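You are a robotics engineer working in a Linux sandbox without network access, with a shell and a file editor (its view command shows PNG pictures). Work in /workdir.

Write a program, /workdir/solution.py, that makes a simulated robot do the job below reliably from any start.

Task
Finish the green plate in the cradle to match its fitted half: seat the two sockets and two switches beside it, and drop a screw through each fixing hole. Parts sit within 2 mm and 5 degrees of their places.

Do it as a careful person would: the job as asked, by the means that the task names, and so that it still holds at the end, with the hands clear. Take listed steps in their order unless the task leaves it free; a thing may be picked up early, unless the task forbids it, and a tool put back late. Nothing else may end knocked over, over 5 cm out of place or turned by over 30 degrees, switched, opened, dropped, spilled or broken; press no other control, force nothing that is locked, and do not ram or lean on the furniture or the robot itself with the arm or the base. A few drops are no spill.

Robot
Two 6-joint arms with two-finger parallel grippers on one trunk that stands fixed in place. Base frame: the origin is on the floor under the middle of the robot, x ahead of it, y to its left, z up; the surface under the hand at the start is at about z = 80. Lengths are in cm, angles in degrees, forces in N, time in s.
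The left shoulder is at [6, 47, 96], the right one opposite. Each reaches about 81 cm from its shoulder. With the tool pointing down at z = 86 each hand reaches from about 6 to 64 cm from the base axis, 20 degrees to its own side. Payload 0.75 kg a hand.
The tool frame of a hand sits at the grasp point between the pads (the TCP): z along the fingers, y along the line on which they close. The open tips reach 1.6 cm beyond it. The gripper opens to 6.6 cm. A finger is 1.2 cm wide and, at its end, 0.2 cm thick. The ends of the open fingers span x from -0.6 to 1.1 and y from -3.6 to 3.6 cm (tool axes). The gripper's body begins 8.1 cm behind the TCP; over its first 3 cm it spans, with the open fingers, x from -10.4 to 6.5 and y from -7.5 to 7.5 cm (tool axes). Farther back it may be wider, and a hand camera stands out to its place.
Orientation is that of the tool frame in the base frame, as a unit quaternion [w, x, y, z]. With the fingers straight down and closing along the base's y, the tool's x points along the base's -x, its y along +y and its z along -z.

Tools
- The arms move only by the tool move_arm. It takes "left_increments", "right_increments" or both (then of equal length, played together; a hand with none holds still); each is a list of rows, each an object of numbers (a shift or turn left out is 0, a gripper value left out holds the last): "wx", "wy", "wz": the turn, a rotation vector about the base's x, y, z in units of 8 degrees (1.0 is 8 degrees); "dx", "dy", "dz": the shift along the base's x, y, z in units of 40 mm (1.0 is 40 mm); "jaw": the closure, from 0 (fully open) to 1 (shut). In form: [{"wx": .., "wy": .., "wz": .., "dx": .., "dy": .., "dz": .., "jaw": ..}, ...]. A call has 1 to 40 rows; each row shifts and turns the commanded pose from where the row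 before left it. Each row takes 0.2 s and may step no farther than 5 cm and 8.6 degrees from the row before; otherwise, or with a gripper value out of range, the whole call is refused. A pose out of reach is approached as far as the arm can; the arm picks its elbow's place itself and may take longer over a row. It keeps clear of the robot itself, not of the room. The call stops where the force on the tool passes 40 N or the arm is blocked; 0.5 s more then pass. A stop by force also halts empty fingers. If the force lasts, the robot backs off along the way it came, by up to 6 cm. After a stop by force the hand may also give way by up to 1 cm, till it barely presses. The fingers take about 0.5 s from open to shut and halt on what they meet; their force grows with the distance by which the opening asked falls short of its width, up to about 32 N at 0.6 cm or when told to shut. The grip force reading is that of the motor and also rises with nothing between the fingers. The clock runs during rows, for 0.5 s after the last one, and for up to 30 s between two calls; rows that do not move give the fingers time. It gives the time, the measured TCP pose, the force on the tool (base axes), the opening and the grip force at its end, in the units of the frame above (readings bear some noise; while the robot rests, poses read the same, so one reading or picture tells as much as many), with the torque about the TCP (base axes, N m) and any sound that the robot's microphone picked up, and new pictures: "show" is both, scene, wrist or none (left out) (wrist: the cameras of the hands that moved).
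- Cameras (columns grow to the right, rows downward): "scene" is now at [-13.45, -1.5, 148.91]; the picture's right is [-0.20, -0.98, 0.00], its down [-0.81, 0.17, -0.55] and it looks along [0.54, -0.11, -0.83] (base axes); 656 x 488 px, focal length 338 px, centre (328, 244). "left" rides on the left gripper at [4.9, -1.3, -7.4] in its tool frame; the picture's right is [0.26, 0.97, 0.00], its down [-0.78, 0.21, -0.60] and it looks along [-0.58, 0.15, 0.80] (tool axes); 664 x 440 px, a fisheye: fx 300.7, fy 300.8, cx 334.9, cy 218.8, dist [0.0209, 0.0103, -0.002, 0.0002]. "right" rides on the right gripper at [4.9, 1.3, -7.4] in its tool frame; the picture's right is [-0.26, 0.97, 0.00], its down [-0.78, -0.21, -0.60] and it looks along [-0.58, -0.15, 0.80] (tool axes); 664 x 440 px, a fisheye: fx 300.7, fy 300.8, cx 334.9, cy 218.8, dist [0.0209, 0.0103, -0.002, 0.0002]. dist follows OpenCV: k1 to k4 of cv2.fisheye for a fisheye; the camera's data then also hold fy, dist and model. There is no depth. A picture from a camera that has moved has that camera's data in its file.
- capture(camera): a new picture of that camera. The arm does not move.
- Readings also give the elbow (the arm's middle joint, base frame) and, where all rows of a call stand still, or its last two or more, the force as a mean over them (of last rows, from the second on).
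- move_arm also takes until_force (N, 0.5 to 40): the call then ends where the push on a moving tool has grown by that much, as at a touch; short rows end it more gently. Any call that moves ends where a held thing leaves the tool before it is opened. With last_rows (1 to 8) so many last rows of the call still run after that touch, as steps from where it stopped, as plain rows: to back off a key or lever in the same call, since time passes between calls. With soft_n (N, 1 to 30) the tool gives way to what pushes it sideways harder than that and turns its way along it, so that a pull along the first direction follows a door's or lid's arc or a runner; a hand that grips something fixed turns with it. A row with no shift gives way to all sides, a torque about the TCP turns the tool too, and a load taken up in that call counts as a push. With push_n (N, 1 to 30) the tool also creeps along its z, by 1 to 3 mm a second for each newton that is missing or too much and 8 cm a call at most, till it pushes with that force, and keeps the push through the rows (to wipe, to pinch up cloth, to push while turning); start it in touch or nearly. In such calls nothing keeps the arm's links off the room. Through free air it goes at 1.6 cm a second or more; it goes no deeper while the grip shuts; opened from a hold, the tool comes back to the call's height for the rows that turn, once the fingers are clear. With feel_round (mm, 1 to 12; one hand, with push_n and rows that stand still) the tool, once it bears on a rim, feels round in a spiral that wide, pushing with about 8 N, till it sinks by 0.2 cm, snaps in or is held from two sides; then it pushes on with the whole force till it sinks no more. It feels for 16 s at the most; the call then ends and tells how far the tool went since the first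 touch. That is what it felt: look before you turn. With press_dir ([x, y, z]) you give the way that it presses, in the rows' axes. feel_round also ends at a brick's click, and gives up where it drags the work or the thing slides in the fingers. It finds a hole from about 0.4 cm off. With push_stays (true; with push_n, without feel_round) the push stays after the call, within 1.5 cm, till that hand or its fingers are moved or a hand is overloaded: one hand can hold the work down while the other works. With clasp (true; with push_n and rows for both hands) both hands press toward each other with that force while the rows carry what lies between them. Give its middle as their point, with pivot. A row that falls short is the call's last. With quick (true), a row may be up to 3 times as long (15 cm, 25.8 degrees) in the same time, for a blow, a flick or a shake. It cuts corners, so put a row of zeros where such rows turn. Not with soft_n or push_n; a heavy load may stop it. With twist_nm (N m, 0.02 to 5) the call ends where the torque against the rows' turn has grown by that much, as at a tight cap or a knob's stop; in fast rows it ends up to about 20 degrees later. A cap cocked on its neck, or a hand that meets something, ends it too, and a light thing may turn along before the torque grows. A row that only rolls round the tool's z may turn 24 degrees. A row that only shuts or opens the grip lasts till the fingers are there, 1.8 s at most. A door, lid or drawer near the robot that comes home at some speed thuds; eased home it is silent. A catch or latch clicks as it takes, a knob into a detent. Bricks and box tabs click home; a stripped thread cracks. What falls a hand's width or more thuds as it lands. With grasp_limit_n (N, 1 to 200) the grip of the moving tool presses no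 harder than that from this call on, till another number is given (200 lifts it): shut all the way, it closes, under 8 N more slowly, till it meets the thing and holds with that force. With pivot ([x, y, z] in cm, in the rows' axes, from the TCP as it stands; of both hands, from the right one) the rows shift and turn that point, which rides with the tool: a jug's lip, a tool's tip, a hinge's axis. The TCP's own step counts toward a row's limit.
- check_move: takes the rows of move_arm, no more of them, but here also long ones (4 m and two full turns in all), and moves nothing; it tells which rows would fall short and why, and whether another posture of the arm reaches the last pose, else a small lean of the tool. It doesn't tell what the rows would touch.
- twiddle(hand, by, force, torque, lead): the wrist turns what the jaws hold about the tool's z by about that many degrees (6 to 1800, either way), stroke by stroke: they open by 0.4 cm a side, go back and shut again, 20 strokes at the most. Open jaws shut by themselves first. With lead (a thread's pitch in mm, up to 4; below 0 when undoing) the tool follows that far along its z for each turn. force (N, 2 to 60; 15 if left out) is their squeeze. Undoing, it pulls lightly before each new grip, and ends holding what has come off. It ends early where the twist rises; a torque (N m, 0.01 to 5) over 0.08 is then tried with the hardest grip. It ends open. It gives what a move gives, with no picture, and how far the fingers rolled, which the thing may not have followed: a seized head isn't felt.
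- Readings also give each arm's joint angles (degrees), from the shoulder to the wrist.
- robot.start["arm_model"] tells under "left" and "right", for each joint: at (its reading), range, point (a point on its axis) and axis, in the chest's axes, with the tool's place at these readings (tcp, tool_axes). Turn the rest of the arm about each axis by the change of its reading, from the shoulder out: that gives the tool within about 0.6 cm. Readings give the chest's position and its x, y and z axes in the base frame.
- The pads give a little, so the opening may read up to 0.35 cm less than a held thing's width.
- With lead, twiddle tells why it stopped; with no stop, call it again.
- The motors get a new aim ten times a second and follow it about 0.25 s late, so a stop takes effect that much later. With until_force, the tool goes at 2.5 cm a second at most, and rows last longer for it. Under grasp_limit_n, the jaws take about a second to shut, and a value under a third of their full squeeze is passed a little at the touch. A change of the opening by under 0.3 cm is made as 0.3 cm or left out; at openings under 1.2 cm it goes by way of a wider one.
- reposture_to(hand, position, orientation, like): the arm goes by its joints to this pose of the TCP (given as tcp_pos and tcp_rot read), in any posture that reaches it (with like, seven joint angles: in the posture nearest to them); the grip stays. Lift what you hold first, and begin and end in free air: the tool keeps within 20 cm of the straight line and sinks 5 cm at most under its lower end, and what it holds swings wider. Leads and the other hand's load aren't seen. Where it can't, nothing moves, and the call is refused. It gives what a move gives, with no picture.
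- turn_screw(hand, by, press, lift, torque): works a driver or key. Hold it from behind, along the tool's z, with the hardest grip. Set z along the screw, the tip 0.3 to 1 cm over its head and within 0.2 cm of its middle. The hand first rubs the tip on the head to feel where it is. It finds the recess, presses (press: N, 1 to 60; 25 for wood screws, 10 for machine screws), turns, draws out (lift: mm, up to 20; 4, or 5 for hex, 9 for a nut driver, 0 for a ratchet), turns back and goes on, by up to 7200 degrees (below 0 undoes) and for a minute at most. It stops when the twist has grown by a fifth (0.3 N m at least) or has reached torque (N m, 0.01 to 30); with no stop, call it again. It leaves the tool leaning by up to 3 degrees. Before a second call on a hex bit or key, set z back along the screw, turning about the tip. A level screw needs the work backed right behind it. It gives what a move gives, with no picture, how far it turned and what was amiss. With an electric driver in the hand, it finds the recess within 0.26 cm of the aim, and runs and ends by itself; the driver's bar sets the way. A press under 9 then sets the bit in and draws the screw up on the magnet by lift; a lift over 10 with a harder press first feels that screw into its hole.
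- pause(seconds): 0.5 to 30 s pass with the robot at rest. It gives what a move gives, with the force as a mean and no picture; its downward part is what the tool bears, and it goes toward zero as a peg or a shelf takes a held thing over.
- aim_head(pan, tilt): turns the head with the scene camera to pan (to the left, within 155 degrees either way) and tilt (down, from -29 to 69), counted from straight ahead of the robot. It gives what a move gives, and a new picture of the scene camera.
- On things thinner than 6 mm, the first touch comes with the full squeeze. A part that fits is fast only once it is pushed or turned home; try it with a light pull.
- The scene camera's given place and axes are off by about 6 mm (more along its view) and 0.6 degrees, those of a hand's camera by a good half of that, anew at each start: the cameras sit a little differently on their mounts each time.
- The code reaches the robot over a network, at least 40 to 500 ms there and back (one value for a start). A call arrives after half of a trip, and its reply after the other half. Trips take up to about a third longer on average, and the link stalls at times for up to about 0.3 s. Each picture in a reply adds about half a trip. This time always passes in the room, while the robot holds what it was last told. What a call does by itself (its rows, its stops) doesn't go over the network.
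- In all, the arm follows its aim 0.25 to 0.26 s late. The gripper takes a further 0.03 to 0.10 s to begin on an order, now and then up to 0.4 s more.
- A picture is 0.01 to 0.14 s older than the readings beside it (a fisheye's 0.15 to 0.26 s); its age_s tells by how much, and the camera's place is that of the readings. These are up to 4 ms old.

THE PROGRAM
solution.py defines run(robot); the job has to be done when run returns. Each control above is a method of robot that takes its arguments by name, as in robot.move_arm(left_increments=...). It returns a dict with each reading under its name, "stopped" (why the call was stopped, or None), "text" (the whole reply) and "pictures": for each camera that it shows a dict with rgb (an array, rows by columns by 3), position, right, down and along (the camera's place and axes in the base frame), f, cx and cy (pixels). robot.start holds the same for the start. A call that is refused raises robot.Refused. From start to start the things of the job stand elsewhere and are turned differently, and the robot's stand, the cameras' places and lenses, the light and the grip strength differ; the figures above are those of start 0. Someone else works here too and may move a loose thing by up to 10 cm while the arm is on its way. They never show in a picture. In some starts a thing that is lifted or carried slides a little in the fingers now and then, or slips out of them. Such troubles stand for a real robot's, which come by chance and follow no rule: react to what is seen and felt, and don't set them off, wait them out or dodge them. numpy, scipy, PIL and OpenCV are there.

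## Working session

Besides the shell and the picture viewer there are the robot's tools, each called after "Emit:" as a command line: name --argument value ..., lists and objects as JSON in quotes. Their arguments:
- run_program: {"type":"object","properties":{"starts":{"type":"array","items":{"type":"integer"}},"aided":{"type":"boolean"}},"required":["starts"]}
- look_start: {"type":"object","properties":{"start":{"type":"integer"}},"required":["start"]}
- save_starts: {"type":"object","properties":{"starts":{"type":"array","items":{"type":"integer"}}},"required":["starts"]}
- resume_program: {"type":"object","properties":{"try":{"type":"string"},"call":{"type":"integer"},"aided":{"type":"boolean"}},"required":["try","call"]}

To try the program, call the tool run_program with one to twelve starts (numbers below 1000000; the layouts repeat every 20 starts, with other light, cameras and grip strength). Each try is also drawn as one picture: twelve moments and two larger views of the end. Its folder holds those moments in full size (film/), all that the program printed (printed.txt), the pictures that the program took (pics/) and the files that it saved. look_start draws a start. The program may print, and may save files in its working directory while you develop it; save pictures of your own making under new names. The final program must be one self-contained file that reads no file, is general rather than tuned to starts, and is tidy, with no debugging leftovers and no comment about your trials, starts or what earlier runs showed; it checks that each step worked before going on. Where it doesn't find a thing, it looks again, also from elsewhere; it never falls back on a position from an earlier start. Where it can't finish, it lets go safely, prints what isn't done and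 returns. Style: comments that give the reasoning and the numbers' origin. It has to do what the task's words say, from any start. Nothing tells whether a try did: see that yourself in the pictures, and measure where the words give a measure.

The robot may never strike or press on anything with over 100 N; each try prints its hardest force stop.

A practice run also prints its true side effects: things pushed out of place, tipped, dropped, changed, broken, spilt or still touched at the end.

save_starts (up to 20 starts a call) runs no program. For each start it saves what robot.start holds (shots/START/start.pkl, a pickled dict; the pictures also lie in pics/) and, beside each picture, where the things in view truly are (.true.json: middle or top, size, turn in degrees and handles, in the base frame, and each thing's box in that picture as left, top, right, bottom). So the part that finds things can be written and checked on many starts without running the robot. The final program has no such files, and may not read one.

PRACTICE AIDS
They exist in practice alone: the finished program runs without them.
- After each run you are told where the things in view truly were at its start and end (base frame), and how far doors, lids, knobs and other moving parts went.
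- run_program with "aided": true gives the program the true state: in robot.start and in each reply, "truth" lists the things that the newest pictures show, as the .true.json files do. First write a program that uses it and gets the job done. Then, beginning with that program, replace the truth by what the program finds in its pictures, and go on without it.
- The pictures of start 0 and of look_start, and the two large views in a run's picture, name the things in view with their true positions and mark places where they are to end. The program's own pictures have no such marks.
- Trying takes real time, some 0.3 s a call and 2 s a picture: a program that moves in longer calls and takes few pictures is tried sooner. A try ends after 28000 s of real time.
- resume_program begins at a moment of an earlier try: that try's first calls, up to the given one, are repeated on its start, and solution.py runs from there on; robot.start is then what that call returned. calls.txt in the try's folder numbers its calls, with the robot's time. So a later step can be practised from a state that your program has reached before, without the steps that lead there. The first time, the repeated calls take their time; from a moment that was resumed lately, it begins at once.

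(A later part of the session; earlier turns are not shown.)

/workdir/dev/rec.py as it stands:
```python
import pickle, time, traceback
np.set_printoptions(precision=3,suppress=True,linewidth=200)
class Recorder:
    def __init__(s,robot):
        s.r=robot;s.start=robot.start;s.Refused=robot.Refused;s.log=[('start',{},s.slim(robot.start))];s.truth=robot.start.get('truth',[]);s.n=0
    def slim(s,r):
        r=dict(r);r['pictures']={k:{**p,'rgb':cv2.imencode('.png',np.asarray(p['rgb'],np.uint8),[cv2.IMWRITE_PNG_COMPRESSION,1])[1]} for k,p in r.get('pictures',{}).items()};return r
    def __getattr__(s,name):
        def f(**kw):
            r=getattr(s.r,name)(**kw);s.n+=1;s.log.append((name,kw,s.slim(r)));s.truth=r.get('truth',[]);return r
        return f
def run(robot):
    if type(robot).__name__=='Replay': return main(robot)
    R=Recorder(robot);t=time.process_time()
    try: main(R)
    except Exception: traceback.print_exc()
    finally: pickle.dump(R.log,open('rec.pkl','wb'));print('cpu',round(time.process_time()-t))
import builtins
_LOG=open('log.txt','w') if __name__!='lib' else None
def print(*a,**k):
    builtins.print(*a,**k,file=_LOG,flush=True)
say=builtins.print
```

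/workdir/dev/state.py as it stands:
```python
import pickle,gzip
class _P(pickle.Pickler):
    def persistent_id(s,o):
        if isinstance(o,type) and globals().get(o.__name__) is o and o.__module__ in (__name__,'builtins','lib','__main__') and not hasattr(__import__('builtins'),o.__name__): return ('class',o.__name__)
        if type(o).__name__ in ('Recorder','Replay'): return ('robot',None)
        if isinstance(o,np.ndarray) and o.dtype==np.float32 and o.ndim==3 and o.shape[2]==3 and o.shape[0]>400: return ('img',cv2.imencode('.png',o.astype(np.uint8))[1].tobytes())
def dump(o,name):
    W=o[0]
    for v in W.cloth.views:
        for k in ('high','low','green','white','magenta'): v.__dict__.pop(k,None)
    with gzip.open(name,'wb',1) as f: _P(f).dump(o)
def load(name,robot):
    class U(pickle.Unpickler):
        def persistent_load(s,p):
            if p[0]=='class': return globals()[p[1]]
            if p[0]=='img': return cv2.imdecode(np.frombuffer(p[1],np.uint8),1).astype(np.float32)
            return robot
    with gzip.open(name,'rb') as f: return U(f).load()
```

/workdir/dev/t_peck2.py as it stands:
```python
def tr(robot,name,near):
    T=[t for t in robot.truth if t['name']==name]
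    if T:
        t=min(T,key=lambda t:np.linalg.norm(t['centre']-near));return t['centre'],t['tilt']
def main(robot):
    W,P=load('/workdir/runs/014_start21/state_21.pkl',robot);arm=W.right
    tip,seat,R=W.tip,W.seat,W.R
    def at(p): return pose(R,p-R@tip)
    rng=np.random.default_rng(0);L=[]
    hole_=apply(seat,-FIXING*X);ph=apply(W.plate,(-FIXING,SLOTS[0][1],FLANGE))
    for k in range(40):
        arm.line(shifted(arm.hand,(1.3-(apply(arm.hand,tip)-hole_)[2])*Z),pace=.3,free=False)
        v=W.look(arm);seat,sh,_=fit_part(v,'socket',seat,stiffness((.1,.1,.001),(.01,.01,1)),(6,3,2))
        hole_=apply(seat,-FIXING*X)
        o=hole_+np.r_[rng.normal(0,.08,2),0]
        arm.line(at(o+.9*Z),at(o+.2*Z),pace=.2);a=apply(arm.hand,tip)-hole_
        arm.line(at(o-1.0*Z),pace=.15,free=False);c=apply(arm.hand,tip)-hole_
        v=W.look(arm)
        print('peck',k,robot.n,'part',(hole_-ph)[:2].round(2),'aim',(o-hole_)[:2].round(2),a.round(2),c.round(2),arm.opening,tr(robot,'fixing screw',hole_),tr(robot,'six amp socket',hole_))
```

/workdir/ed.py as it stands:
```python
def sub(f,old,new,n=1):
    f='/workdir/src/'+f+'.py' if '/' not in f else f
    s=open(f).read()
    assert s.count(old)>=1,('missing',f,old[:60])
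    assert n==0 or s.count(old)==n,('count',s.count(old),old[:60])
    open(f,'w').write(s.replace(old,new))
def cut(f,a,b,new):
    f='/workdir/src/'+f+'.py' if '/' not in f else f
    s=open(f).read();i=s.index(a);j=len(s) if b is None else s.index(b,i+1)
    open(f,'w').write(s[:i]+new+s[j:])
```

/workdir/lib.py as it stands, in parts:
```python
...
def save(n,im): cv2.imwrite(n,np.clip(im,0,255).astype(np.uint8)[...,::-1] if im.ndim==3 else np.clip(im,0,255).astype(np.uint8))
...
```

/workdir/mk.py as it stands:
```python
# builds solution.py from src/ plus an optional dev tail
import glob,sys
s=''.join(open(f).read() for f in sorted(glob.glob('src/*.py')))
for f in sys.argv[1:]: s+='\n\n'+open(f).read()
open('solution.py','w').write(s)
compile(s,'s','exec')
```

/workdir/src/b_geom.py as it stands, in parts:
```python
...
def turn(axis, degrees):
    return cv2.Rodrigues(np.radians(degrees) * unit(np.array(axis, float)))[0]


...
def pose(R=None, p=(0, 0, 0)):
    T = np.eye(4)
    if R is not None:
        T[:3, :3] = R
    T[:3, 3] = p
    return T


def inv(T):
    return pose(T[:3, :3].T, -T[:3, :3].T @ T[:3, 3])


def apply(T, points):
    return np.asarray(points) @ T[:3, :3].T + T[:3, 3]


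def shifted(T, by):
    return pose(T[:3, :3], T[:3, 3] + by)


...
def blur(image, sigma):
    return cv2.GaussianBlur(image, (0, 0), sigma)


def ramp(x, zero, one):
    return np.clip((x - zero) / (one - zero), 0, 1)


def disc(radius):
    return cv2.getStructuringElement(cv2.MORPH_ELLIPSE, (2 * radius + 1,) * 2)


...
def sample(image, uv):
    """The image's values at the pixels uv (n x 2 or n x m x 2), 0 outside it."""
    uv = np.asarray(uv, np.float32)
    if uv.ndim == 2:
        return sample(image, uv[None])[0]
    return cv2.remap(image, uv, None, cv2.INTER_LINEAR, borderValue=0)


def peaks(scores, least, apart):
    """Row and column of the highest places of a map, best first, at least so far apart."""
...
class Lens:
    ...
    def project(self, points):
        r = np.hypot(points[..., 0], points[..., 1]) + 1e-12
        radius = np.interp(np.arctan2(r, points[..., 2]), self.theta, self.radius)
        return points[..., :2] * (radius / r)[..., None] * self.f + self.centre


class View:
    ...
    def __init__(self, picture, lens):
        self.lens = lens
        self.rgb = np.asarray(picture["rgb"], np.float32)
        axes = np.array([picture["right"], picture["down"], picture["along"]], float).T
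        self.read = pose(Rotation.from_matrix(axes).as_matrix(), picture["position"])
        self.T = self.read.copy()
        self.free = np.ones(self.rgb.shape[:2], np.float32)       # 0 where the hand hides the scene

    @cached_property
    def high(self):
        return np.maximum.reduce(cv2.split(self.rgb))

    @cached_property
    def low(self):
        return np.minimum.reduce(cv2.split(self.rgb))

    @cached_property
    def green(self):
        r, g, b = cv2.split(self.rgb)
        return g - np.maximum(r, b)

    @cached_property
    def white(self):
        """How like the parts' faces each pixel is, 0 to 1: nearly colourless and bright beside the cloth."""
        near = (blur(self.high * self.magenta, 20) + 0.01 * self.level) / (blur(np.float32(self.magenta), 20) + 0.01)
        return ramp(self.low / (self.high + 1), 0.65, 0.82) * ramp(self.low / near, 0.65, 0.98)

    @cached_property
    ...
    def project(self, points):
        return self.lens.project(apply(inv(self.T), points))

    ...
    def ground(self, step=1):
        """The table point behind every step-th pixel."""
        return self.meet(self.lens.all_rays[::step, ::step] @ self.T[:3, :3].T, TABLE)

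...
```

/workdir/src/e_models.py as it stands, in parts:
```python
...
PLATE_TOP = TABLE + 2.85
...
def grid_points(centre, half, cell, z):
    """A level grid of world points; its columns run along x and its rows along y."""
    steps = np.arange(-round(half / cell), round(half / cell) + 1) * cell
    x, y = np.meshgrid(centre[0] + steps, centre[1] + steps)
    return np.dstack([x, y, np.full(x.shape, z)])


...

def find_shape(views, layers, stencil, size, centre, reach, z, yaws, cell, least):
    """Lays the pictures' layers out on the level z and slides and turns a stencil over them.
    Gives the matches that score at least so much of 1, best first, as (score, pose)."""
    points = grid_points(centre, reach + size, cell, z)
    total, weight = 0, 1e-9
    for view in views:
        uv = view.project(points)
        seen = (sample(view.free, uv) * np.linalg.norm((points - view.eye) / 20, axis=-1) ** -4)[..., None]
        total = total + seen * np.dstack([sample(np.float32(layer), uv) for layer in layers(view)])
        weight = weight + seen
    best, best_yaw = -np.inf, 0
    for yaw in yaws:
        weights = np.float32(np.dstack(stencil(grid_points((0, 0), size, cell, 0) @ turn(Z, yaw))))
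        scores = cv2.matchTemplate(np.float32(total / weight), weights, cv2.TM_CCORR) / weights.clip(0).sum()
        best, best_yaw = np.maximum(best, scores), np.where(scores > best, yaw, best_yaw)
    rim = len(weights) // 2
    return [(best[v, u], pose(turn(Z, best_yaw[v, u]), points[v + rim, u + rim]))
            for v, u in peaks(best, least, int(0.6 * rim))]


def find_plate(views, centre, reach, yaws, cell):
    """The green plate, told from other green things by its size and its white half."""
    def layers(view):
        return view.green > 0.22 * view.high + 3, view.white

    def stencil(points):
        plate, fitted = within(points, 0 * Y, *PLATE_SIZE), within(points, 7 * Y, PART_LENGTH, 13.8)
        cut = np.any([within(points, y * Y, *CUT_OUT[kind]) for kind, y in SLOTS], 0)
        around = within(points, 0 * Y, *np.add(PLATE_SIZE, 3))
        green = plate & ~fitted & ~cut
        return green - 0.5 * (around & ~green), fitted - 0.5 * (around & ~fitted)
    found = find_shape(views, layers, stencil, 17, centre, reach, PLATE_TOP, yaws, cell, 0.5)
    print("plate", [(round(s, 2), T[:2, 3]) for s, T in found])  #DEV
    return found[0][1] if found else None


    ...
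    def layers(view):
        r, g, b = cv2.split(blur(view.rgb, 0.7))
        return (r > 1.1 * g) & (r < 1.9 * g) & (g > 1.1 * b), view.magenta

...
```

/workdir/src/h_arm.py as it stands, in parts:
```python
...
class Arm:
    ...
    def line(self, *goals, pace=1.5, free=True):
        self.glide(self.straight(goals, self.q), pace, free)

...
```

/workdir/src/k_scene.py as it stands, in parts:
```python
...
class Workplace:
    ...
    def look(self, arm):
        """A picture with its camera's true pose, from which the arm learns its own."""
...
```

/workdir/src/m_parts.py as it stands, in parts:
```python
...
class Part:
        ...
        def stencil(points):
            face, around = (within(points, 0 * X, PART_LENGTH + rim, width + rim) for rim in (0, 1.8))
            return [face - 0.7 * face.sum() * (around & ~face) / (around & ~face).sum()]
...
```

```bash
cd /workdir && cat runs/015_start21/printed.txt; grep -v "look" runs/015_start21/log.txt
```

```text
peck 0 5 part [-0.01 -0.04] aim [ 0.01 -0.01] [0.01 0.03 0.38] [ 0.04  0.01 -0.96] 0.43 ([35.5, -17.3, 83.3], 4) ([37.8, -17.3, 82.3], 0)
peck 1 10 part [-0.02 -0.06] aim [0.05 0.01] [0.07 0.01 0.23] [ 0.51  0.44 -0.02] 0.43 ([35.8, -17.0, 84.2], 13) ([37.8, -17.3, 82.3], 0)
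peck 2 15 part [ 0.02 -0.02] aim [-0.04  0.03] [ 0.04 -0.06  0.27] [ 0.22  0.17 -0.68] 0.43 ([35.6, -17.3, 83.6], 14) ([37.7, -17.3, 82.3], 0)
peck 3 20 part [-0.02 -0.09] aim [0.1  0.08] [0.29 0.18 0.32] [ 0.2   0.25 -0.67] 0.43 ([35.5, -17.3, 83.6], 14) ([37.7, -17.4, 82.3], 0)
peck 4 25 part [-0.04 -0.09] aim [-0.06 -0.1 ] [-0.06 -0.14  0.19] [ 0.28  0.36 -0.33] 0.46 ([35.5, -17.4, 84.1], 34) ([37.7, -17.4, 82.3], 0)
peck 5 30 part [-0.02 -0.09] aim [-0.05  0.  ] [-0.07 -0.04  0.38] [-0.09  0.04 -0.89] 0.46 ([35.1, -17.7, 83.6], 37) ([37.9, -17.4, 82.3], 0)
peck 6 35 part [ 0.1  -0.06] aim [-0.19 -0.02] [-0.24 -0.11  0.2 ] [-0.21  0.11 -0.83] 0.46 ([35.1, -17.7, 83.6], 40) ([37.9, -17.4, 82.3], 0)
peck 7 40 part [ 0.13 -0.06] aim [-0.1  -0.06] [-0.11 -0.09  0.21] [-0.22  0.16 -0.9 ] 0.46 ([35.1, -17.6, 83.6], 41) ([37.9, -17.4, 82.3], 0)
peck 8 45 part [ 0.16 -0.05] aim [-0.04 -0.03] [0.02 0.07 0.3 ] [-0.2   0.21 -1.01] 0.46 ([35.1, -17.6, 83.6], 43) ([37.9, -17.4, 82.3], 0)
peck 9 50 part [ 0.12 -0.06] aim [0.03 0.08] [0.02 0.05 0.12] [ 0.13  0.24 -0.75] 0.46 ([35.3, -17.6, 83.9], 50) ([37.9, -17.4, 82.3], 0)
peck 10 55 part [ 0.13 -0.05] aim [-0.01  0.11] [0.19 0.24 0.25] [ 0.05  0.19 -0.9 ] 0.46 ([35.2, -17.7, 83.7], 51) ([37.9, -17.4, 82.3], 0)
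peck 11 60 part [ 0.15 -0.05] aim [-0.05  0.03] [0.05 0.16 0.23] [-0.06  0.09 -0.89] 0.46 ([35.2, -17.7, 83.7], 51) ([37.9, -17.4, 82.3], 0)
peck 12 65 part [ 0.14 -0.05] aim [0.07 0.01] [0.17 0.07 0.22] [-0.02 -0.1  -0.98] 0.46 ([35.2, -17.9, 83.7], 52) ([37.9, -17.4, 82.3], 0)
peck 13 70 part [ 0.16 -0.05] aim [-0.06 -0.07] [-0.1  -0.18  0.17] [-0.09 -0.17 -0.9 ] 0.46 ([35.1, -18.0, 83.7], 52) ([37.9, -17.4, 82.3], 0)
peck 14 75 part [ 0.15 -0.06] aim [-0.04  0.02] [-0.06 -0.01  0.16] [-0.03  0.07 -0.91] 0.46 ([35.2, -17.8, 83.7], 52) ([37.9, -17.4, 82.3], 0)
peck 15 80 part [ 0.15 -0.05] aim [-0.08 -0.02] [-0.08 -0.01  0.3 ] [-0.08  0.04 -0.92] 0.46 ([35.2, -17.7, 83.7], 53) ([37.9, -17.4, 82.3], 0)
peck 16 85 part [ 0.15 -0.05] aim [-0.01  0.04] [-0.08  0.02  0.29] [-0.01  0.07 -0.95] 0.46 ([35.2, -17.8, 83.7], 53) ([37.9, -17.4, 82.3], 0)
peck 17 90 part [ 0.15 -0.05] aim [0.02 0.03] [0.   0.05 0.16] [ 0.07  0.14 -0.93] 0.46 ([35.3, -17.7, 83.8], 55) ([37.9, -17.4, 82.3], 0)
peck 18 95 part [ 0.15 -0.05] aim [-0.05 -0.01] [-0.09 -0.03  0.19] [-0.02  0.16 -0.85] 0.46 ([35.2, -17.7, 83.8], 55) ([37.9, -17.4, 82.3], 0)
peck 19 100 part [ 0.15 -0.04] aim [0.06 0.12] [0.15 0.2  0.37] [-0.    0.04 -0.93] 0.46 ([35.2, -17.8, 83.7], 55) ([37.9, -17.4, 82.3], 0)
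peck 20 105 part [ 0.15 -0.05] aim [-0.1   0.12] [0.07 0.08 0.16] [-0.11 -0.05 -0.9 ] 0.46 ([35.1, -17.9, 83.7], 55) ([37.9, -17.4, 82.3], 0)
peck 21 110 part [ 0.15 -0.05] aim [0.11 0.06] [0.18 0.16 0.24] [-0.04  0.01 -1.06] 0.46 ([35.2, -17.8, 83.6], 57) ([37.9, -17.4, 82.3], 0)
peck 22 115 part [ 0.13 -0.07] aim [ 0.02 -0.03] [0.07 0.07 0.27] [-0.1  -0.06 -0.93] 0.46 ([35.2, -17.8, 83.8], 56) ([37.9, -17.4, 82.3], 0)
peck 23 120 part [ 0.14 -0.07] aim [0.12 0.16] [0.19 0.22 0.25] [-0.06 -0.01 -1.1 ] 0.46 ([35.1, -17.9, 83.6], 58) ([37.9, -17.4, 82.3], 0)
peck 24 125 part [ 0.14 -0.06] aim [0.14 0.11] [-0.06 -0.04  0.24] [ 0.17  0.19 -0.93] 0.46 ([35.3, -17.7, 83.8], 58) ([37.9, -17.4, 82.3], 0)
peck 25 130 part [ 0.17 -0.06] aim [ 0.03 -0.1 ] [0.08 0.07 0.27] [ 0.18 -0.04 -0.97] 0.46 ([35.4, -17.9, 83.8], 60) ([37.9, -17.4, 82.3], 0)
peck 26 135 part [ 0.14 -0.06] aim [-0.    0.05] [ 0.15 -0.09  0.11] [ 0.12 -0.05 -0.9 ] 0.46 ([35.4, -17.8, 83.8], 60) ([37.9, -17.4, 82.3], 0)
peck 27 140 part [ 0.17 -0.06] aim [-0.1   0.03] [ 0.03 -0.03  0.36] [-0.1  -0.12 -0.99] 0.46 ([35.1, -18.0, 83.8], 61) ([37.9, -17.4, 82.3], 0)
peck 28 145 part [ 0.16 -0.06] aim [0.03 0.06] [0.06 0.04 0.16] [ 0.19  0.08 -0.96] 0.46 ([35.4, -17.8, 83.8], 61) ([37.9, -17.4, 82.3], 0)
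peck 29 150 part [ 0.14 -0.05] aim [-0.09 -0.05] [-0.01 -0.1   0.25] [-0.08 -0.14 -0.98] 0.46 ([35.2, -17.9, 83.7], 61) ([37.9, -17.4, 82.3], 0)
peck 30 155 part [ 0.15 -0.05] aim [-0.03 -0.09] [0.07 0.02 0.24] [-0.17 -0.21 -1.07] 0.46 ([35.0, -18.1, 83.7], 62) ([37.9, -17.4, 82.3], 0)
peck 31 160 part [ 0.16 -0.06] aim [ 0.14 -0.04] [0.14 0.01 0.21] [ 0.08  0.05 -0.87] 0.46 ([35.3, -17.9, 83.9], 61) ([37.9, -17.4, 82.3], 0)
peck 32 165 part [ 0.17 -0.05] aim [ 0.03 -0.02] [-0.06 -0.25  0.28] [ 0.16 -0.02 -0.97] 0.46 ([35.4, -17.9, 83.8], 61) ([37.9, -17.4, 82.3], 0)
peck 33 170 part [ 0.17 -0.05] aim [0.13 0.11] [0.29 0.12 0.28] [ 0.21  0.03 -0.94] 0.46 ([35.4, -17.9, 83.8], 63) ([37.9, -17.4, 82.3], 0)
peck 34 175 part [ 0.14 -0.07] aim [ 0.05 -0.18] [ 0.1  -0.05  0.25] [ 0.16 -0.17 -1.03] 0.46 ([35.3, -18.1, 83.7], 63) ([37.9, -17.4, 82.3], 0)
peck 35 180 part [ 0.15 -0.08] aim [0.   0.05] [0.16 0.12 0.21] [ 0.1   0.12 -0.88] 0.46 ([35.3, -17.8, 83.9], 63) ([37.9, -17.4, 82.3], 0)
peck 36 185 part [ 0.13 -0.07] aim [ 0.08 -0.05] [ 0.07 -0.    0.23] [ 0.   -0.03 -1.05] 0.46 ([35.2, -17.9, 83.7], 63) ([37.9, -17.4, 82.3], 0)
peck 37 190 part [ 0.14 -0.07] aim [ 0.15 -0.11] [ 0.22 -0.06  0.16] [ 0.09 -0.31 -1.08] 0.46 ([35.3, -18.3, 83.7], 64) ([37.9, -17.4, 82.3], 0)
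peck 38 195 part [ 0.15 -0.08] aim [-0.05  0.07] [-0.1   0.17  0.3 ] [-0.09  0.02 -0.91] 0.46 ([35.1, -17.9, 83.9], 63) ([37.9, -17.4, 82.3], 0)
peck 39 200 part [ 0.13 -0.08] aim [0.   0.16] [0.05 0.15 0.27] [ 0.01  0.12 -0.93] 0.46 ([35.2, -17.8, 83.8], 63) ([37.9, -17.4, 82.3], 0)
cpu 13
```

```bash
cd /workdir && python3 - <<'E'
from ed import *
sub('dev/t_peck2.py',"arm.line(at(o-1.0*Z),pace=.15,free=False);c=apply(arm.hand,tip)-hole_\n        v=W.look(arm)","""arm.line(at(o-.25*Z),pace=.12,free=False);b=c=apply(arm.hand,tip)-hole_
        if b[2]<-.02: arm.line(shifted(arm.hand,-.3*Z),pace=.12,free=False);c=apply(arm.hand,tip)-hole_
        v=W.look(arm)""")
sub('dev/t_peck2.py',"a.round(2),c","a.round(2),b.round(2),c")
sub('dev/t_peck2.py',"(0,.08,2)","(0,.1,2)")
sub('dev/t_peck2.py',"range(40)","range(50)")
E
python3 mk.py dev/state.py dev/rec.py dev/t_peck2.py
```

```text
(no output)
```

Emit:
resume_program --try "014_start21" --call 82 --aided true

```text
start 21: the program ran to its end; ended at 740 s after 295 calls; force stops 0; side effects: gp screw6 is still touched; picture: runs/016_start21/film.png
truly, at the start (base frame, cm): six amp socket middle [55.8, 3.3, 81.0], turned -116.0 degrees; fixing screw middle [31.6, -38.4, 80.8], turned 172.0 degrees; fixing screw middle [29.1, -42.0, 80.9], turned 72.0 degrees; piano switch middle [24.7, 18.3, 81.2], turned -94.0 degrees; fixing screw middle [23.7, -46.0, 80.9], turned 114.0 degrees; fixing screw middle [29.2, -36.5, 80.9], turned -85.0 degrees; piano switch middle [39.9, 10.5, 81.2], turned 72.0 degrees; six amp socket middle [27.3, 8.7, 81.0], turned 172.0 degrees; half-fitted plate middle [37.8, -15.0, 82.4], turned -90.0 degrees; cover plate middle [56.8, -33.4, 80.1], turned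 164.0 degrees; upturned back box middle [75.1, -2.7, 82.3], turned -143.0 degrees
truly, at the end (base frame, cm): six amp socket middle [55.8, 3.3, 81.0], turned -116.0 degrees; piano switch middle [24.7, 18.3, 81.2], turned -94.0 degrees; piano switch middle [39.9, 10.5, 81.2], turned 72.0 degrees; fixing screw middle [34.9, -17.9, 84.1], turned -79.0 degrees; six amp socket middle [37.7, -17.4, 82.3], turned -90.0 degrees; half-fitted plate middle [37.8, -15.0, 82.4], turned -90.0 degrees; cover plate middle [56.8, -33.4, 80.1], turned 164.0 degrees; upturned back box middle [75.1, -2.7, 82.3], turned -143.0 degrees; cover plate middle [73.5, -38.2, 84.7], turned -127.0 degrees; narrow varnished back box middle [73.5, -38.2, 82.3], turned -127.0 degrees; fan regulator knob middle [79.5, -9.7, 86.4], turned to 0.0 degrees (shut 0.0, open 240.0); fan regulator board middle [79.5, -9.7, 82.7], turned -143.0 degrees
truly, parts that move: fan regulator knob turns from 0 (shut) to 240 (open) degrees: 0 at the start, 0 to 0 on the way, 0 at the end
```

```bash
cd /workdir && cat runs/016_start21/printed.txt; grep -v "look" runs/016_start21/log.txt | sed 's/peck//;s/0\.43//;s/  */ /g;s/(\[37.*//'
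```

```text
 0 6 part [-0.02 -0.04] aim [ 0.01 -0.01] [ 0.01 -0.04 0.38] [ 0.05 0.02 -0.13] [ 0.12 0.07 -0.41] ([35.6, -17.3, 83.8], 4) 
 1 11 part [0.03 0.03] aim [0.06 0.01] [0.08 0.03 0.22] [0.18 0.12 0.05] [0.18 0.12 0.05] ([35.7, -17.1, 84.2], 4) 
 2 17 part [0.03 0.02] aim [-0.05 0.04] [-0.02 -0.03 0.34] [ 0.02 0.01 -0.13] [-0. -0.02 -0.41] ([35.6, -17.2, 83.9], 4) 
 3 23 part [0.01 0.02] aim [0.13 0.09] [0.1 0.08 0.26] [ 0.24 0.19 -0.02] [ 0.28 0.23 -0.03] ([35.8, -17.0, 84.2], 4) 
 4 29 part [0.09 0.07] aim [-0.07 -0.13] [-0.06 -0.02 0.26] [-0.02 -0.1 -0.21] [ 0.08 -0. -0.47] ([35.6, -17.2, 83.8], 4) 
 5 35 part [0.07 0.01] aim [-0.06 0. ] [-0.01 -0.03 0.24] [ 0.09 0.07 -0.19] [ 0.15 0.13 -0.42] ([35.7, -17.2, 83.8], 5) 
 6 40 part [0.05 0.04] aim [-0.23 -0.02] [-0.04 0.03 0.23] [-0.08 0. -0.02] [-0.08 0. -0.02] ([35.4, -17.3, 84.2], 5) 
 7 45 part [0.06 0.02] aim [-0.12 -0.07] [-0.12 -0.04 0.25] [-0.11 -0.02 0.03] [-0.11 -0.02 0.03] ([35.4, -17.3, 84.2], 6) 
 8 51 part [0.06 0.02] aim [-0.05 -0.03] [-0.01 0.09 0.18] [-0.06 -0.01 -0.3 ] [-0.08 0.05 -0.6 ] ([35.5, -17.3, 83.7], 5) 
 9 57 part [-0.03 -0.03] aim [0.04 0.1 ] [0.14 0.15 0.23] [ 0.09 0.11 -0.06] [ 0.11 0.05 -0.26] ([35.5, -17.3, 84.0], 5) 
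 10 63 part [-0.04 -0.02] aim [-0.01 0.14] [0.09 0. 0.26] [ 0.06 0.01 -0.19] [-0.04 0.05 -0.39] ([35.4, -17.2, 83.9], 5) 
 11 69 part [-0.04 0.01] aim [-0.07 0.04] [0.07 0.06 0.23] [ 0.08 0. -0.2 ] [ 0.12 0.06 -0.46] ([35.5, -17.3, 83.8], 4) 
 12 75 part [-0.04 -0.03] aim [0.09 0.01] [0.15 0.07 0.25] [-0. -0.06 -0.15] [ 0.02 -0.06 -0.45] ([35.4, -17.4, 83.8], 4) 
 13 81 part [-0.02 -0.09] aim [-0.07 -0.09] [-0.11 -0.22 0.25] [-0.09 -0.15 -0.23] [-0.1 -0.12 -0.5 ] ([35.4, -17.5, 83.8], 4) 
 14 87 part [-0.02 -0.1 ] aim [-0.05 0.02] [-0.02 -0.07 0.11] [ 0.08 0.03 -0.05] [ 0.16 0.1 -0.05] 0.46 ([35.7, -17.2, 84.2], 7) 
 15 93 part [ 0.01 -0.02] aim [-0.1 -0.02] [-0.09 -0.24 0.24] [-0.17 -0.16 -0.34] [-0.23 -0.14 -0.56] 0.46 ([35.4, -17.4, 83.7], 6) 
 16 99 part [-0.03 -0.09] aim [-0.02 0.05] [0.09 0.07 0.14] [ 0.09 0.12 -0.03] [ 0.17 0.18 -0.05] 0.46 ([35.7, -17.2, 84.2], 4) 
 17 105 part [-0.03 -0.08] aim [0.02 0.04] [0.23 0.11 0.27] [ 0.01 0.03 -0.07] [ 0.09 0.08 -0.06] 0.46 ([35.7, -17.2, 84.2], 5) 
 18 111 part [ 0. -0.03] aim [-0.07 -0.01] [ 0.14 -0.07 0.25] [-0.15 -0.07 -0.16] [-0.21 0.01 -0.41] 0.46 ([35.4, -17.3, 83.9], 4) 
 19 117 part [-0.02 -0.08] aim [0.08 0.15] [0.15 0.14 0.21] [ 0.12 0.12 -0.04] [ 0.18 0.19 -0.03] 0.46 ([35.7, -17.2, 84.2], 3) 
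 20 123 part [-0.01 -0.08] aim [-0.13 0.15] [-0.11 0. 0.33] [-0.17 0.01 -0.24] [-0.13 0.02 -0.58] 0.46 ([35.4, -17.4, 83.7], 3) 
 21 128 part [-0.02 -0.09] aim [0.13 0.08] [0.14 0.1 0.18] [ 0.13 0.02 -0.01] [ 0.13 0.02 -0.01] 0.46 ([35.7, -17.3, 84.2], 4) 
 22 133 part [-0.01 -0.09] aim [ 0.03 -0.03] [0.11 0. 0.18] [ 0.06 -0.01 0. ] [ 0.06 -0.01 0. ] 0.46 ([35.6, -17.4, 84.2], 4) 
 23 139 part [-0.03 -0.09] aim [0.15 0.2 ] [ 0.04 -0.02 0.29] [ 0.24 0.16 -0.06] [ 0.31 0.23 -0.06] 0.46 ([35.8, -17.2, 84.2], 4) 
 24 145 part [0.07 0. ] aim [0.18 0.13] [0.3 0.2 0.22] [ 0.29 0.2 -0.08] [ 0.36 0.34 -0.09] 0.46 ([35.9, -17.1, 84.2], 7) 
 25 151 part [0.08 0.01] aim [ 0.04 -0.12] [ 0.02 -0.04 0.21] [ 0.09 -0.09 -0.12] [ 0.01 -0.07 -0.3 ] 0.46 ([35.6, -17.4, 84.0], 7) 
 26 157 part [ 0.03 -0.1 ] aim [-0. 0.07] [ 0.16 -0. 0.35] [ 0.01 0.1 -0.18] [-0.04 0.06 -0.47] 0.46 ([35.4, -17.4, 83.8], 5) 
 27 163 part [-0.02 -0.1 ] aim [-0.13 0.04] [-0.11 -0.04 0.19] [ 0.02 0.08 -0.08] [ 0.02 0.17 -0.29] 0.46 ([35.4, -17.4, 84.0], 9) 
 28 169 part [-0.03 -0.09] aim [0.04 0.07] [-0.15 -0.06 0.05] [ 0.1 0.07 -0.14] [ 0.06 0.18 -0.41] 0.46 ([35.5, -17.3, 83.9], 8) 
 29 175 part [-0.04 -0.08] aim [-0.12 -0.07] [ 0.05 -0.04 0.29] [-0.08 -0.18 -0.11] [-0.01 -0.11 -0.1 ] 0.46 ([35.4, -17.6, 84.2], 8) 
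 30 181 part [ 0.05 -0.01] aim [-0.04 -0.12] [ 0.04 -0.02 0.29] [ 0.03 -0.03 -0.09] [ 0.18 0.12 -0.11] 0.46 ([35.6, -17.3, 84.2], 8) 
 31 187 part [ 0.04 -0.01] aim [ 0.17 -0.05] [ 0.25 -0.06 0.15] [ 0.14 -0.16 -0.09] [ 0.2 -0.12 -0.11] 0.46 ([35.7, -17.6, 84.2], 9) 
 32 193 part [ 0.04 -0.06] aim [ 0.03 -0.03] [0.15 0.01 0.17] [ 0.06 -0.09 -0.1 ] [ 0.1 -0.02 -0.12] 0.46 ([35.6, -17.5, 84.2], 8) 
 33 199 part [-0.01 -0.1 ] aim [0.16 0.13] [ 0.12 -0.02 0.14] [ 0.14 0.04 -0.2 ] [ 0.24 0.17 -0.37] 0.46 ([35.7, -17.3, 84.0], 8) 
 34 205 part [-0. -0.08] aim [ 0.06 -0.22] [ 0.17 -0.24 0.28] [-0.01 -0.28 -0.08] [-0.01 -0.25 -0.1 ] 0.46 ([35.4, -17.8, 84.2], 10) 
 35 211 part [ 0.01 -0.09] aim [0.01 0.07] [0.02 0.07 0.24] [ 0.07 0.07 -0.15] [ 0.07 0.11 -0.32] 0.46 ([35.6, -17.4, 84.0], 8) 
 36 217 part [-0.03 -0.08] aim [ 0.1 -0.06] [0.14 0.06 0.16] [ 0.19 0.1 -0.1 ] [ 0.14 0.2 -0.3 ] 0.46 ([35.5, -17.3, 84.0], 8) 
 37 223 part [-0.03 -0.09] aim [ 0.18 -0.13] [ 0.13 -0.23 0.24] [ 0.21 -0.17 -0.07] [ 0.27 -0.11 -0.09] 0.46 ([35.6, -17.6, 84.2], 10) 
 38 229 part [-0.02 -0.09] aim [-0.07 0.09] [0.03 0.11 0.22] [-0.12 0.11 -0.1 ] [-0.07 0.16 -0.1 ] 0.46 ([35.3, -17.4, 84.2], 10) 
 39 235 part [-0.02 -0.07] aim [0. 0.2] [-0.13 0.34 0.26] [ 0.14 0.07 -0.15] [ 0.19 0.13 -0.31] 0.46 ([35.6, -17.3, 84.0], 9) 
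 40 241 part [-0.03 -0.09] aim [ 0.02 -0.06] [0.04 0.02 0.39] [ 0.04 0.05 -0.2 ] [ 0.06 0.05 -0.42] 0.46 ([35.5, -17.4, 83.9], 9) 
 41 247 part [-0.02 -0.08] aim [-0.04 -0.11] [-0.05 -0.05 0.27] [-0.05 -0.08 -0.13] [ 0.06 0.06 -0.16] 0.46 ([35.3, -17.6, 84.2], 14) 
 42 253 part [ 0. -0.08] aim [-0.13 0.06] [-0.04 0.13 0.28] [-0.13 0.04 -0.14] [ 0. 0.19 -0.2 ] 0.46 ([35.3, -17.4, 84.2], 21) 
 43 259 part [-0. -0.06] aim [0.06 0.13] [-0.02 0.15 0.08] [ 0.06 0.23 -0.21] [ 0.14 0.3 -0.25] 0.46 ([35.4, -17.3, 84.2], 24) 
 44 265 part [ 0.03 -0.01] aim [-0.08 0.17] [-0.13 0.15 0.21] [ 0.01 0.23 -0.21] [ 0.08 0.33 -0.26] 0.46 ([35.4, -17.3, 84.2], 27) 
 45 271 part [0.02 0. ] aim [-0.03 0.16] [0.09 0.26 0.18] [-0.09 0.08 -0.28] [ 0.01 0.16 -0.31] 0.46 ([35.3, -17.5, 84.2], 29) 
 46 277 part [ 0.02 -0. ] aim [-0.04 -0.07] [-0.03 0.07 0.27] [-0.22 -0.19 -0.35] [-0.31 -0.21 -0.57] 0.46 ([35.0, -17.8, 83.9], 30) 
 47 283 part [ 0.05 -0.02] aim [0.02 0.1 ] [0.11 0.1 0.27] [-0.08 -0.08 -0.3 ] [ 0.06 0.04 -0.37] 0.46 ([35.3, -17.6, 84.1], 34) 
 48 289 part [ 0.01 -0.02] aim [ 0.02 -0.06] [0.02 0.03 0.22] [-0.07 -0.07 -0.18] [-0.26 -0.15 -0.48] 0.46 ([35.0, -17.8, 84.0], 35) 
 49 295 part [ 0. -0.03] aim [-0.13 -0.14] [-0.11 -0.08 0.19] [-0.24 -0.19 -0.18] [-0.31 -0.14 -0.42] 0.46 ([34.9, -17.9, 84.1], 34) 
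cpu 17
```

```bash
cd /workdir && cat > t.py <<'E'
exec(open('lib.py').read())
exec(open('dev/state.py').read())
for s in (20,21,22,23,24,26,28,34,38):
    W,S,pl=load(f'st/s{s}.pkl',None)
    M=W.plate@inv(pose(turn(Z,pl['yaw']+90),[*pl['centre'][:2],PLATE_TOP]))
    wh=np.concatenate([v.rgb[(v.white>.9)&(v.high<250)] for v in W.cloth.views])
    cols=[]
    for t in S:
        if t['tilt']>5: continue
        c=apply(M,t['centre'])+.8*Z
        for v in W.cloth.views:
            uv=v.project(c[None])
            if sample(v.free,uv)[0]>.9 and np.linalg.norm(v.eye-c)<22:
                u,w=np.int32(uv[0]);p=blur(v.rgb,1.2)[max(w-3,0):w+4,max(u-3,0):u+4].reshape(-1,3);p=p[np.argmax(p.min(1)/p.max(1))];cols.append(np.r_[p/p.max(),p.max()/v.level])
    cols=np.array(cols)
    P=np.concatenate([blur(v.rgb,1)[(v.free>0)&(np.linalg.norm(v.ground()-v.eye,axis=-1)<24)][::20] for v in W.cloth.views]);r,g,b=P.T
    teal=P[(g>1.2*r)&(b>r)&(g>b)]
    print(s,'white',(np.median(wh,0)/np.median(wh,0).max()).round(2),'head',np.median(cols,0).round(2),'lo',np.percentile(cols[:,:3].min(1),[5,50]).round(2),np.percentile(cols[:,3],[3,97]).round(2),'teal',np.percentile(teal[:,0]/teal[:,1],[10,50,80]).round(2))
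E
python3 t.py
```

```text
20 white [0.99 1.   1.  ] head [1.   0.96 0.94 1.06] lo [0.9  0.94] [0.82 1.27] teal [0.57 0.64 0.7 ]
21 white [0.98 1.   0.97] head [1.   0.97 0.92 1.05] lo [0.88 0.92] [0.75 1.44] teal [0.56 0.62 0.69]
22 white [1. 1. 1.] head [1.   0.96 0.92 1.08] lo [0.91 0.92] [0.74 1.34] teal [0.58 0.65 0.7 ]
23 white [1.   1.   0.97] head [1.   0.96 0.9  0.97] lo [0.84 0.9 ] [0.77 1.21] teal [0.6  0.67 0.72]
24 white [1.   1.   0.97] head [1.   0.97 0.94 1.07] lo [0.88 0.94] [0.87 1.23] teal [0.59 0.67 0.72]
26 white [0.99 0.99 1.  ] head [1.   0.97 0.95 1.08] lo [0.93 0.95] [0.81 1.32] teal [0.58 0.64 0.7 ]
28 white [1.   1.   0.99] head [1.   0.97 0.94 1.05] lo [0.92 0.94] [0.79 1.38] teal [0.57 0.63 0.69]
34 white [0.97 1.   0.98] head [1.   0.99 0.93 0.97] lo [0.89 0.93] [0.67 1.23] teal [0.56 0.64 0.69]
38 white [0.95 0.99 1.  ] head [1.   1.   0.98 1.02] lo [0.95 0.98] [0.73 1.32] teal [0.55 0.61 0.67]
```

```bash
cd /workdir && python3 - <<'E'
from ed import *
sub('b_geom','''    @cached_property
    def magenta(self):''','''    @cached_property
    def steel(self):
        """How like a screw each pixel is, 0 to 1. Steel's weakest colour is over 0.85 of its
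        strongest, the cloth's under 0.7, but for the grey seam where teal meets magenta."""
        r, g, b = cv2.split(blur(self.rgb, 0.6))
        high, low = np.maximum.reduce([r, g, b]) + 3, np.minimum.reduce([r, g, b])
        redder = (r - g) / high
        seam = np.minimum(-cv2.erode(redder, disc(2)), cv2.dilate(redder, disc(2)))
        return ramp(low / high, 0.66, 0.84) * ramp(seam, 0.2, 0.08)

    @cached_property
    def magenta(self):''')
cut('e_models','def find_shape','def find_plate','''def laid_out(views, layers, points):
    """The pictures' layers at these world points, as a mean in which near views count most."""
    total, weight = 0, 1e-9
    for view in views:
        uv = view.project(points)
        seen = (sample(view.free, uv) * (((points - view.eye) / 20) ** 2).sum(-1) ** -2)[..., None]
        total = total + seen * np.dstack([sample(np.float32(layer), uv) for layer in layers(view)])
        weight = weight + seen
    return np.float32(total / weight)


def find_shape(views, layers, stencil, size, centre, reach, z, yaws, cell, least):
    """Lays the pictures' layers out on the level z and slides and turns a stencil over them.
    Gives the matches that score at least so much of 1, best first, as (score, pose)."""
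    points = grid_points(centre, reach + size, cell, z)
    image = laid_out(views, layers, points)
    best, best_yaw = -np.inf, 0
    for yaw in yaws:
        weights = np.float32(np.dstack(stencil(grid_points((0, 0), size, cell, 0) @ turn(Z, yaw))))
        scores = cv2.matchTemplate(image, weights, cv2.TM_CCORR) / weights.clip(0).sum()
        best, best_yaw = np.maximum(best, scores), np.where(scores > best, yaw, best_yaw)
    rim = len(weights) // 2
    return [(best[v, u], pose(turn(Z, best_yaw[v, u]), points[v + rim, u + rim]))
            for v, u in peaks(best, least, int(0.6 * rim))]


''')
E
cat > t.py <<'E'
exec(open('lib.py').read())
exec(open('dev/state.py').read())
out=[]
for s in (21,26,38):
    W,S,pl=load(f'st/s{s}.pkl',None)
    row=[]
    for z in (80.2,81.7):
        P=grid_points(apply(W.plate,(-4,-22,0)),22,.07,z)
        row.append(laid_out(W.cloth.views,lambda v:[v.steel],P).repeat(3,2)*255)
    row.append(laid_out(W.cloth.views,lambda v:[v.rgb],grid_points(apply(W.plate,(-4,-22,0)),22,.07,80)))
    out.append(np.hstack(row))
save('m.png',np.vstack(out))
E
time python3 t.py
```

```text
real	0m4.883s
user	0m4.978s
sys	0m0.328s
```

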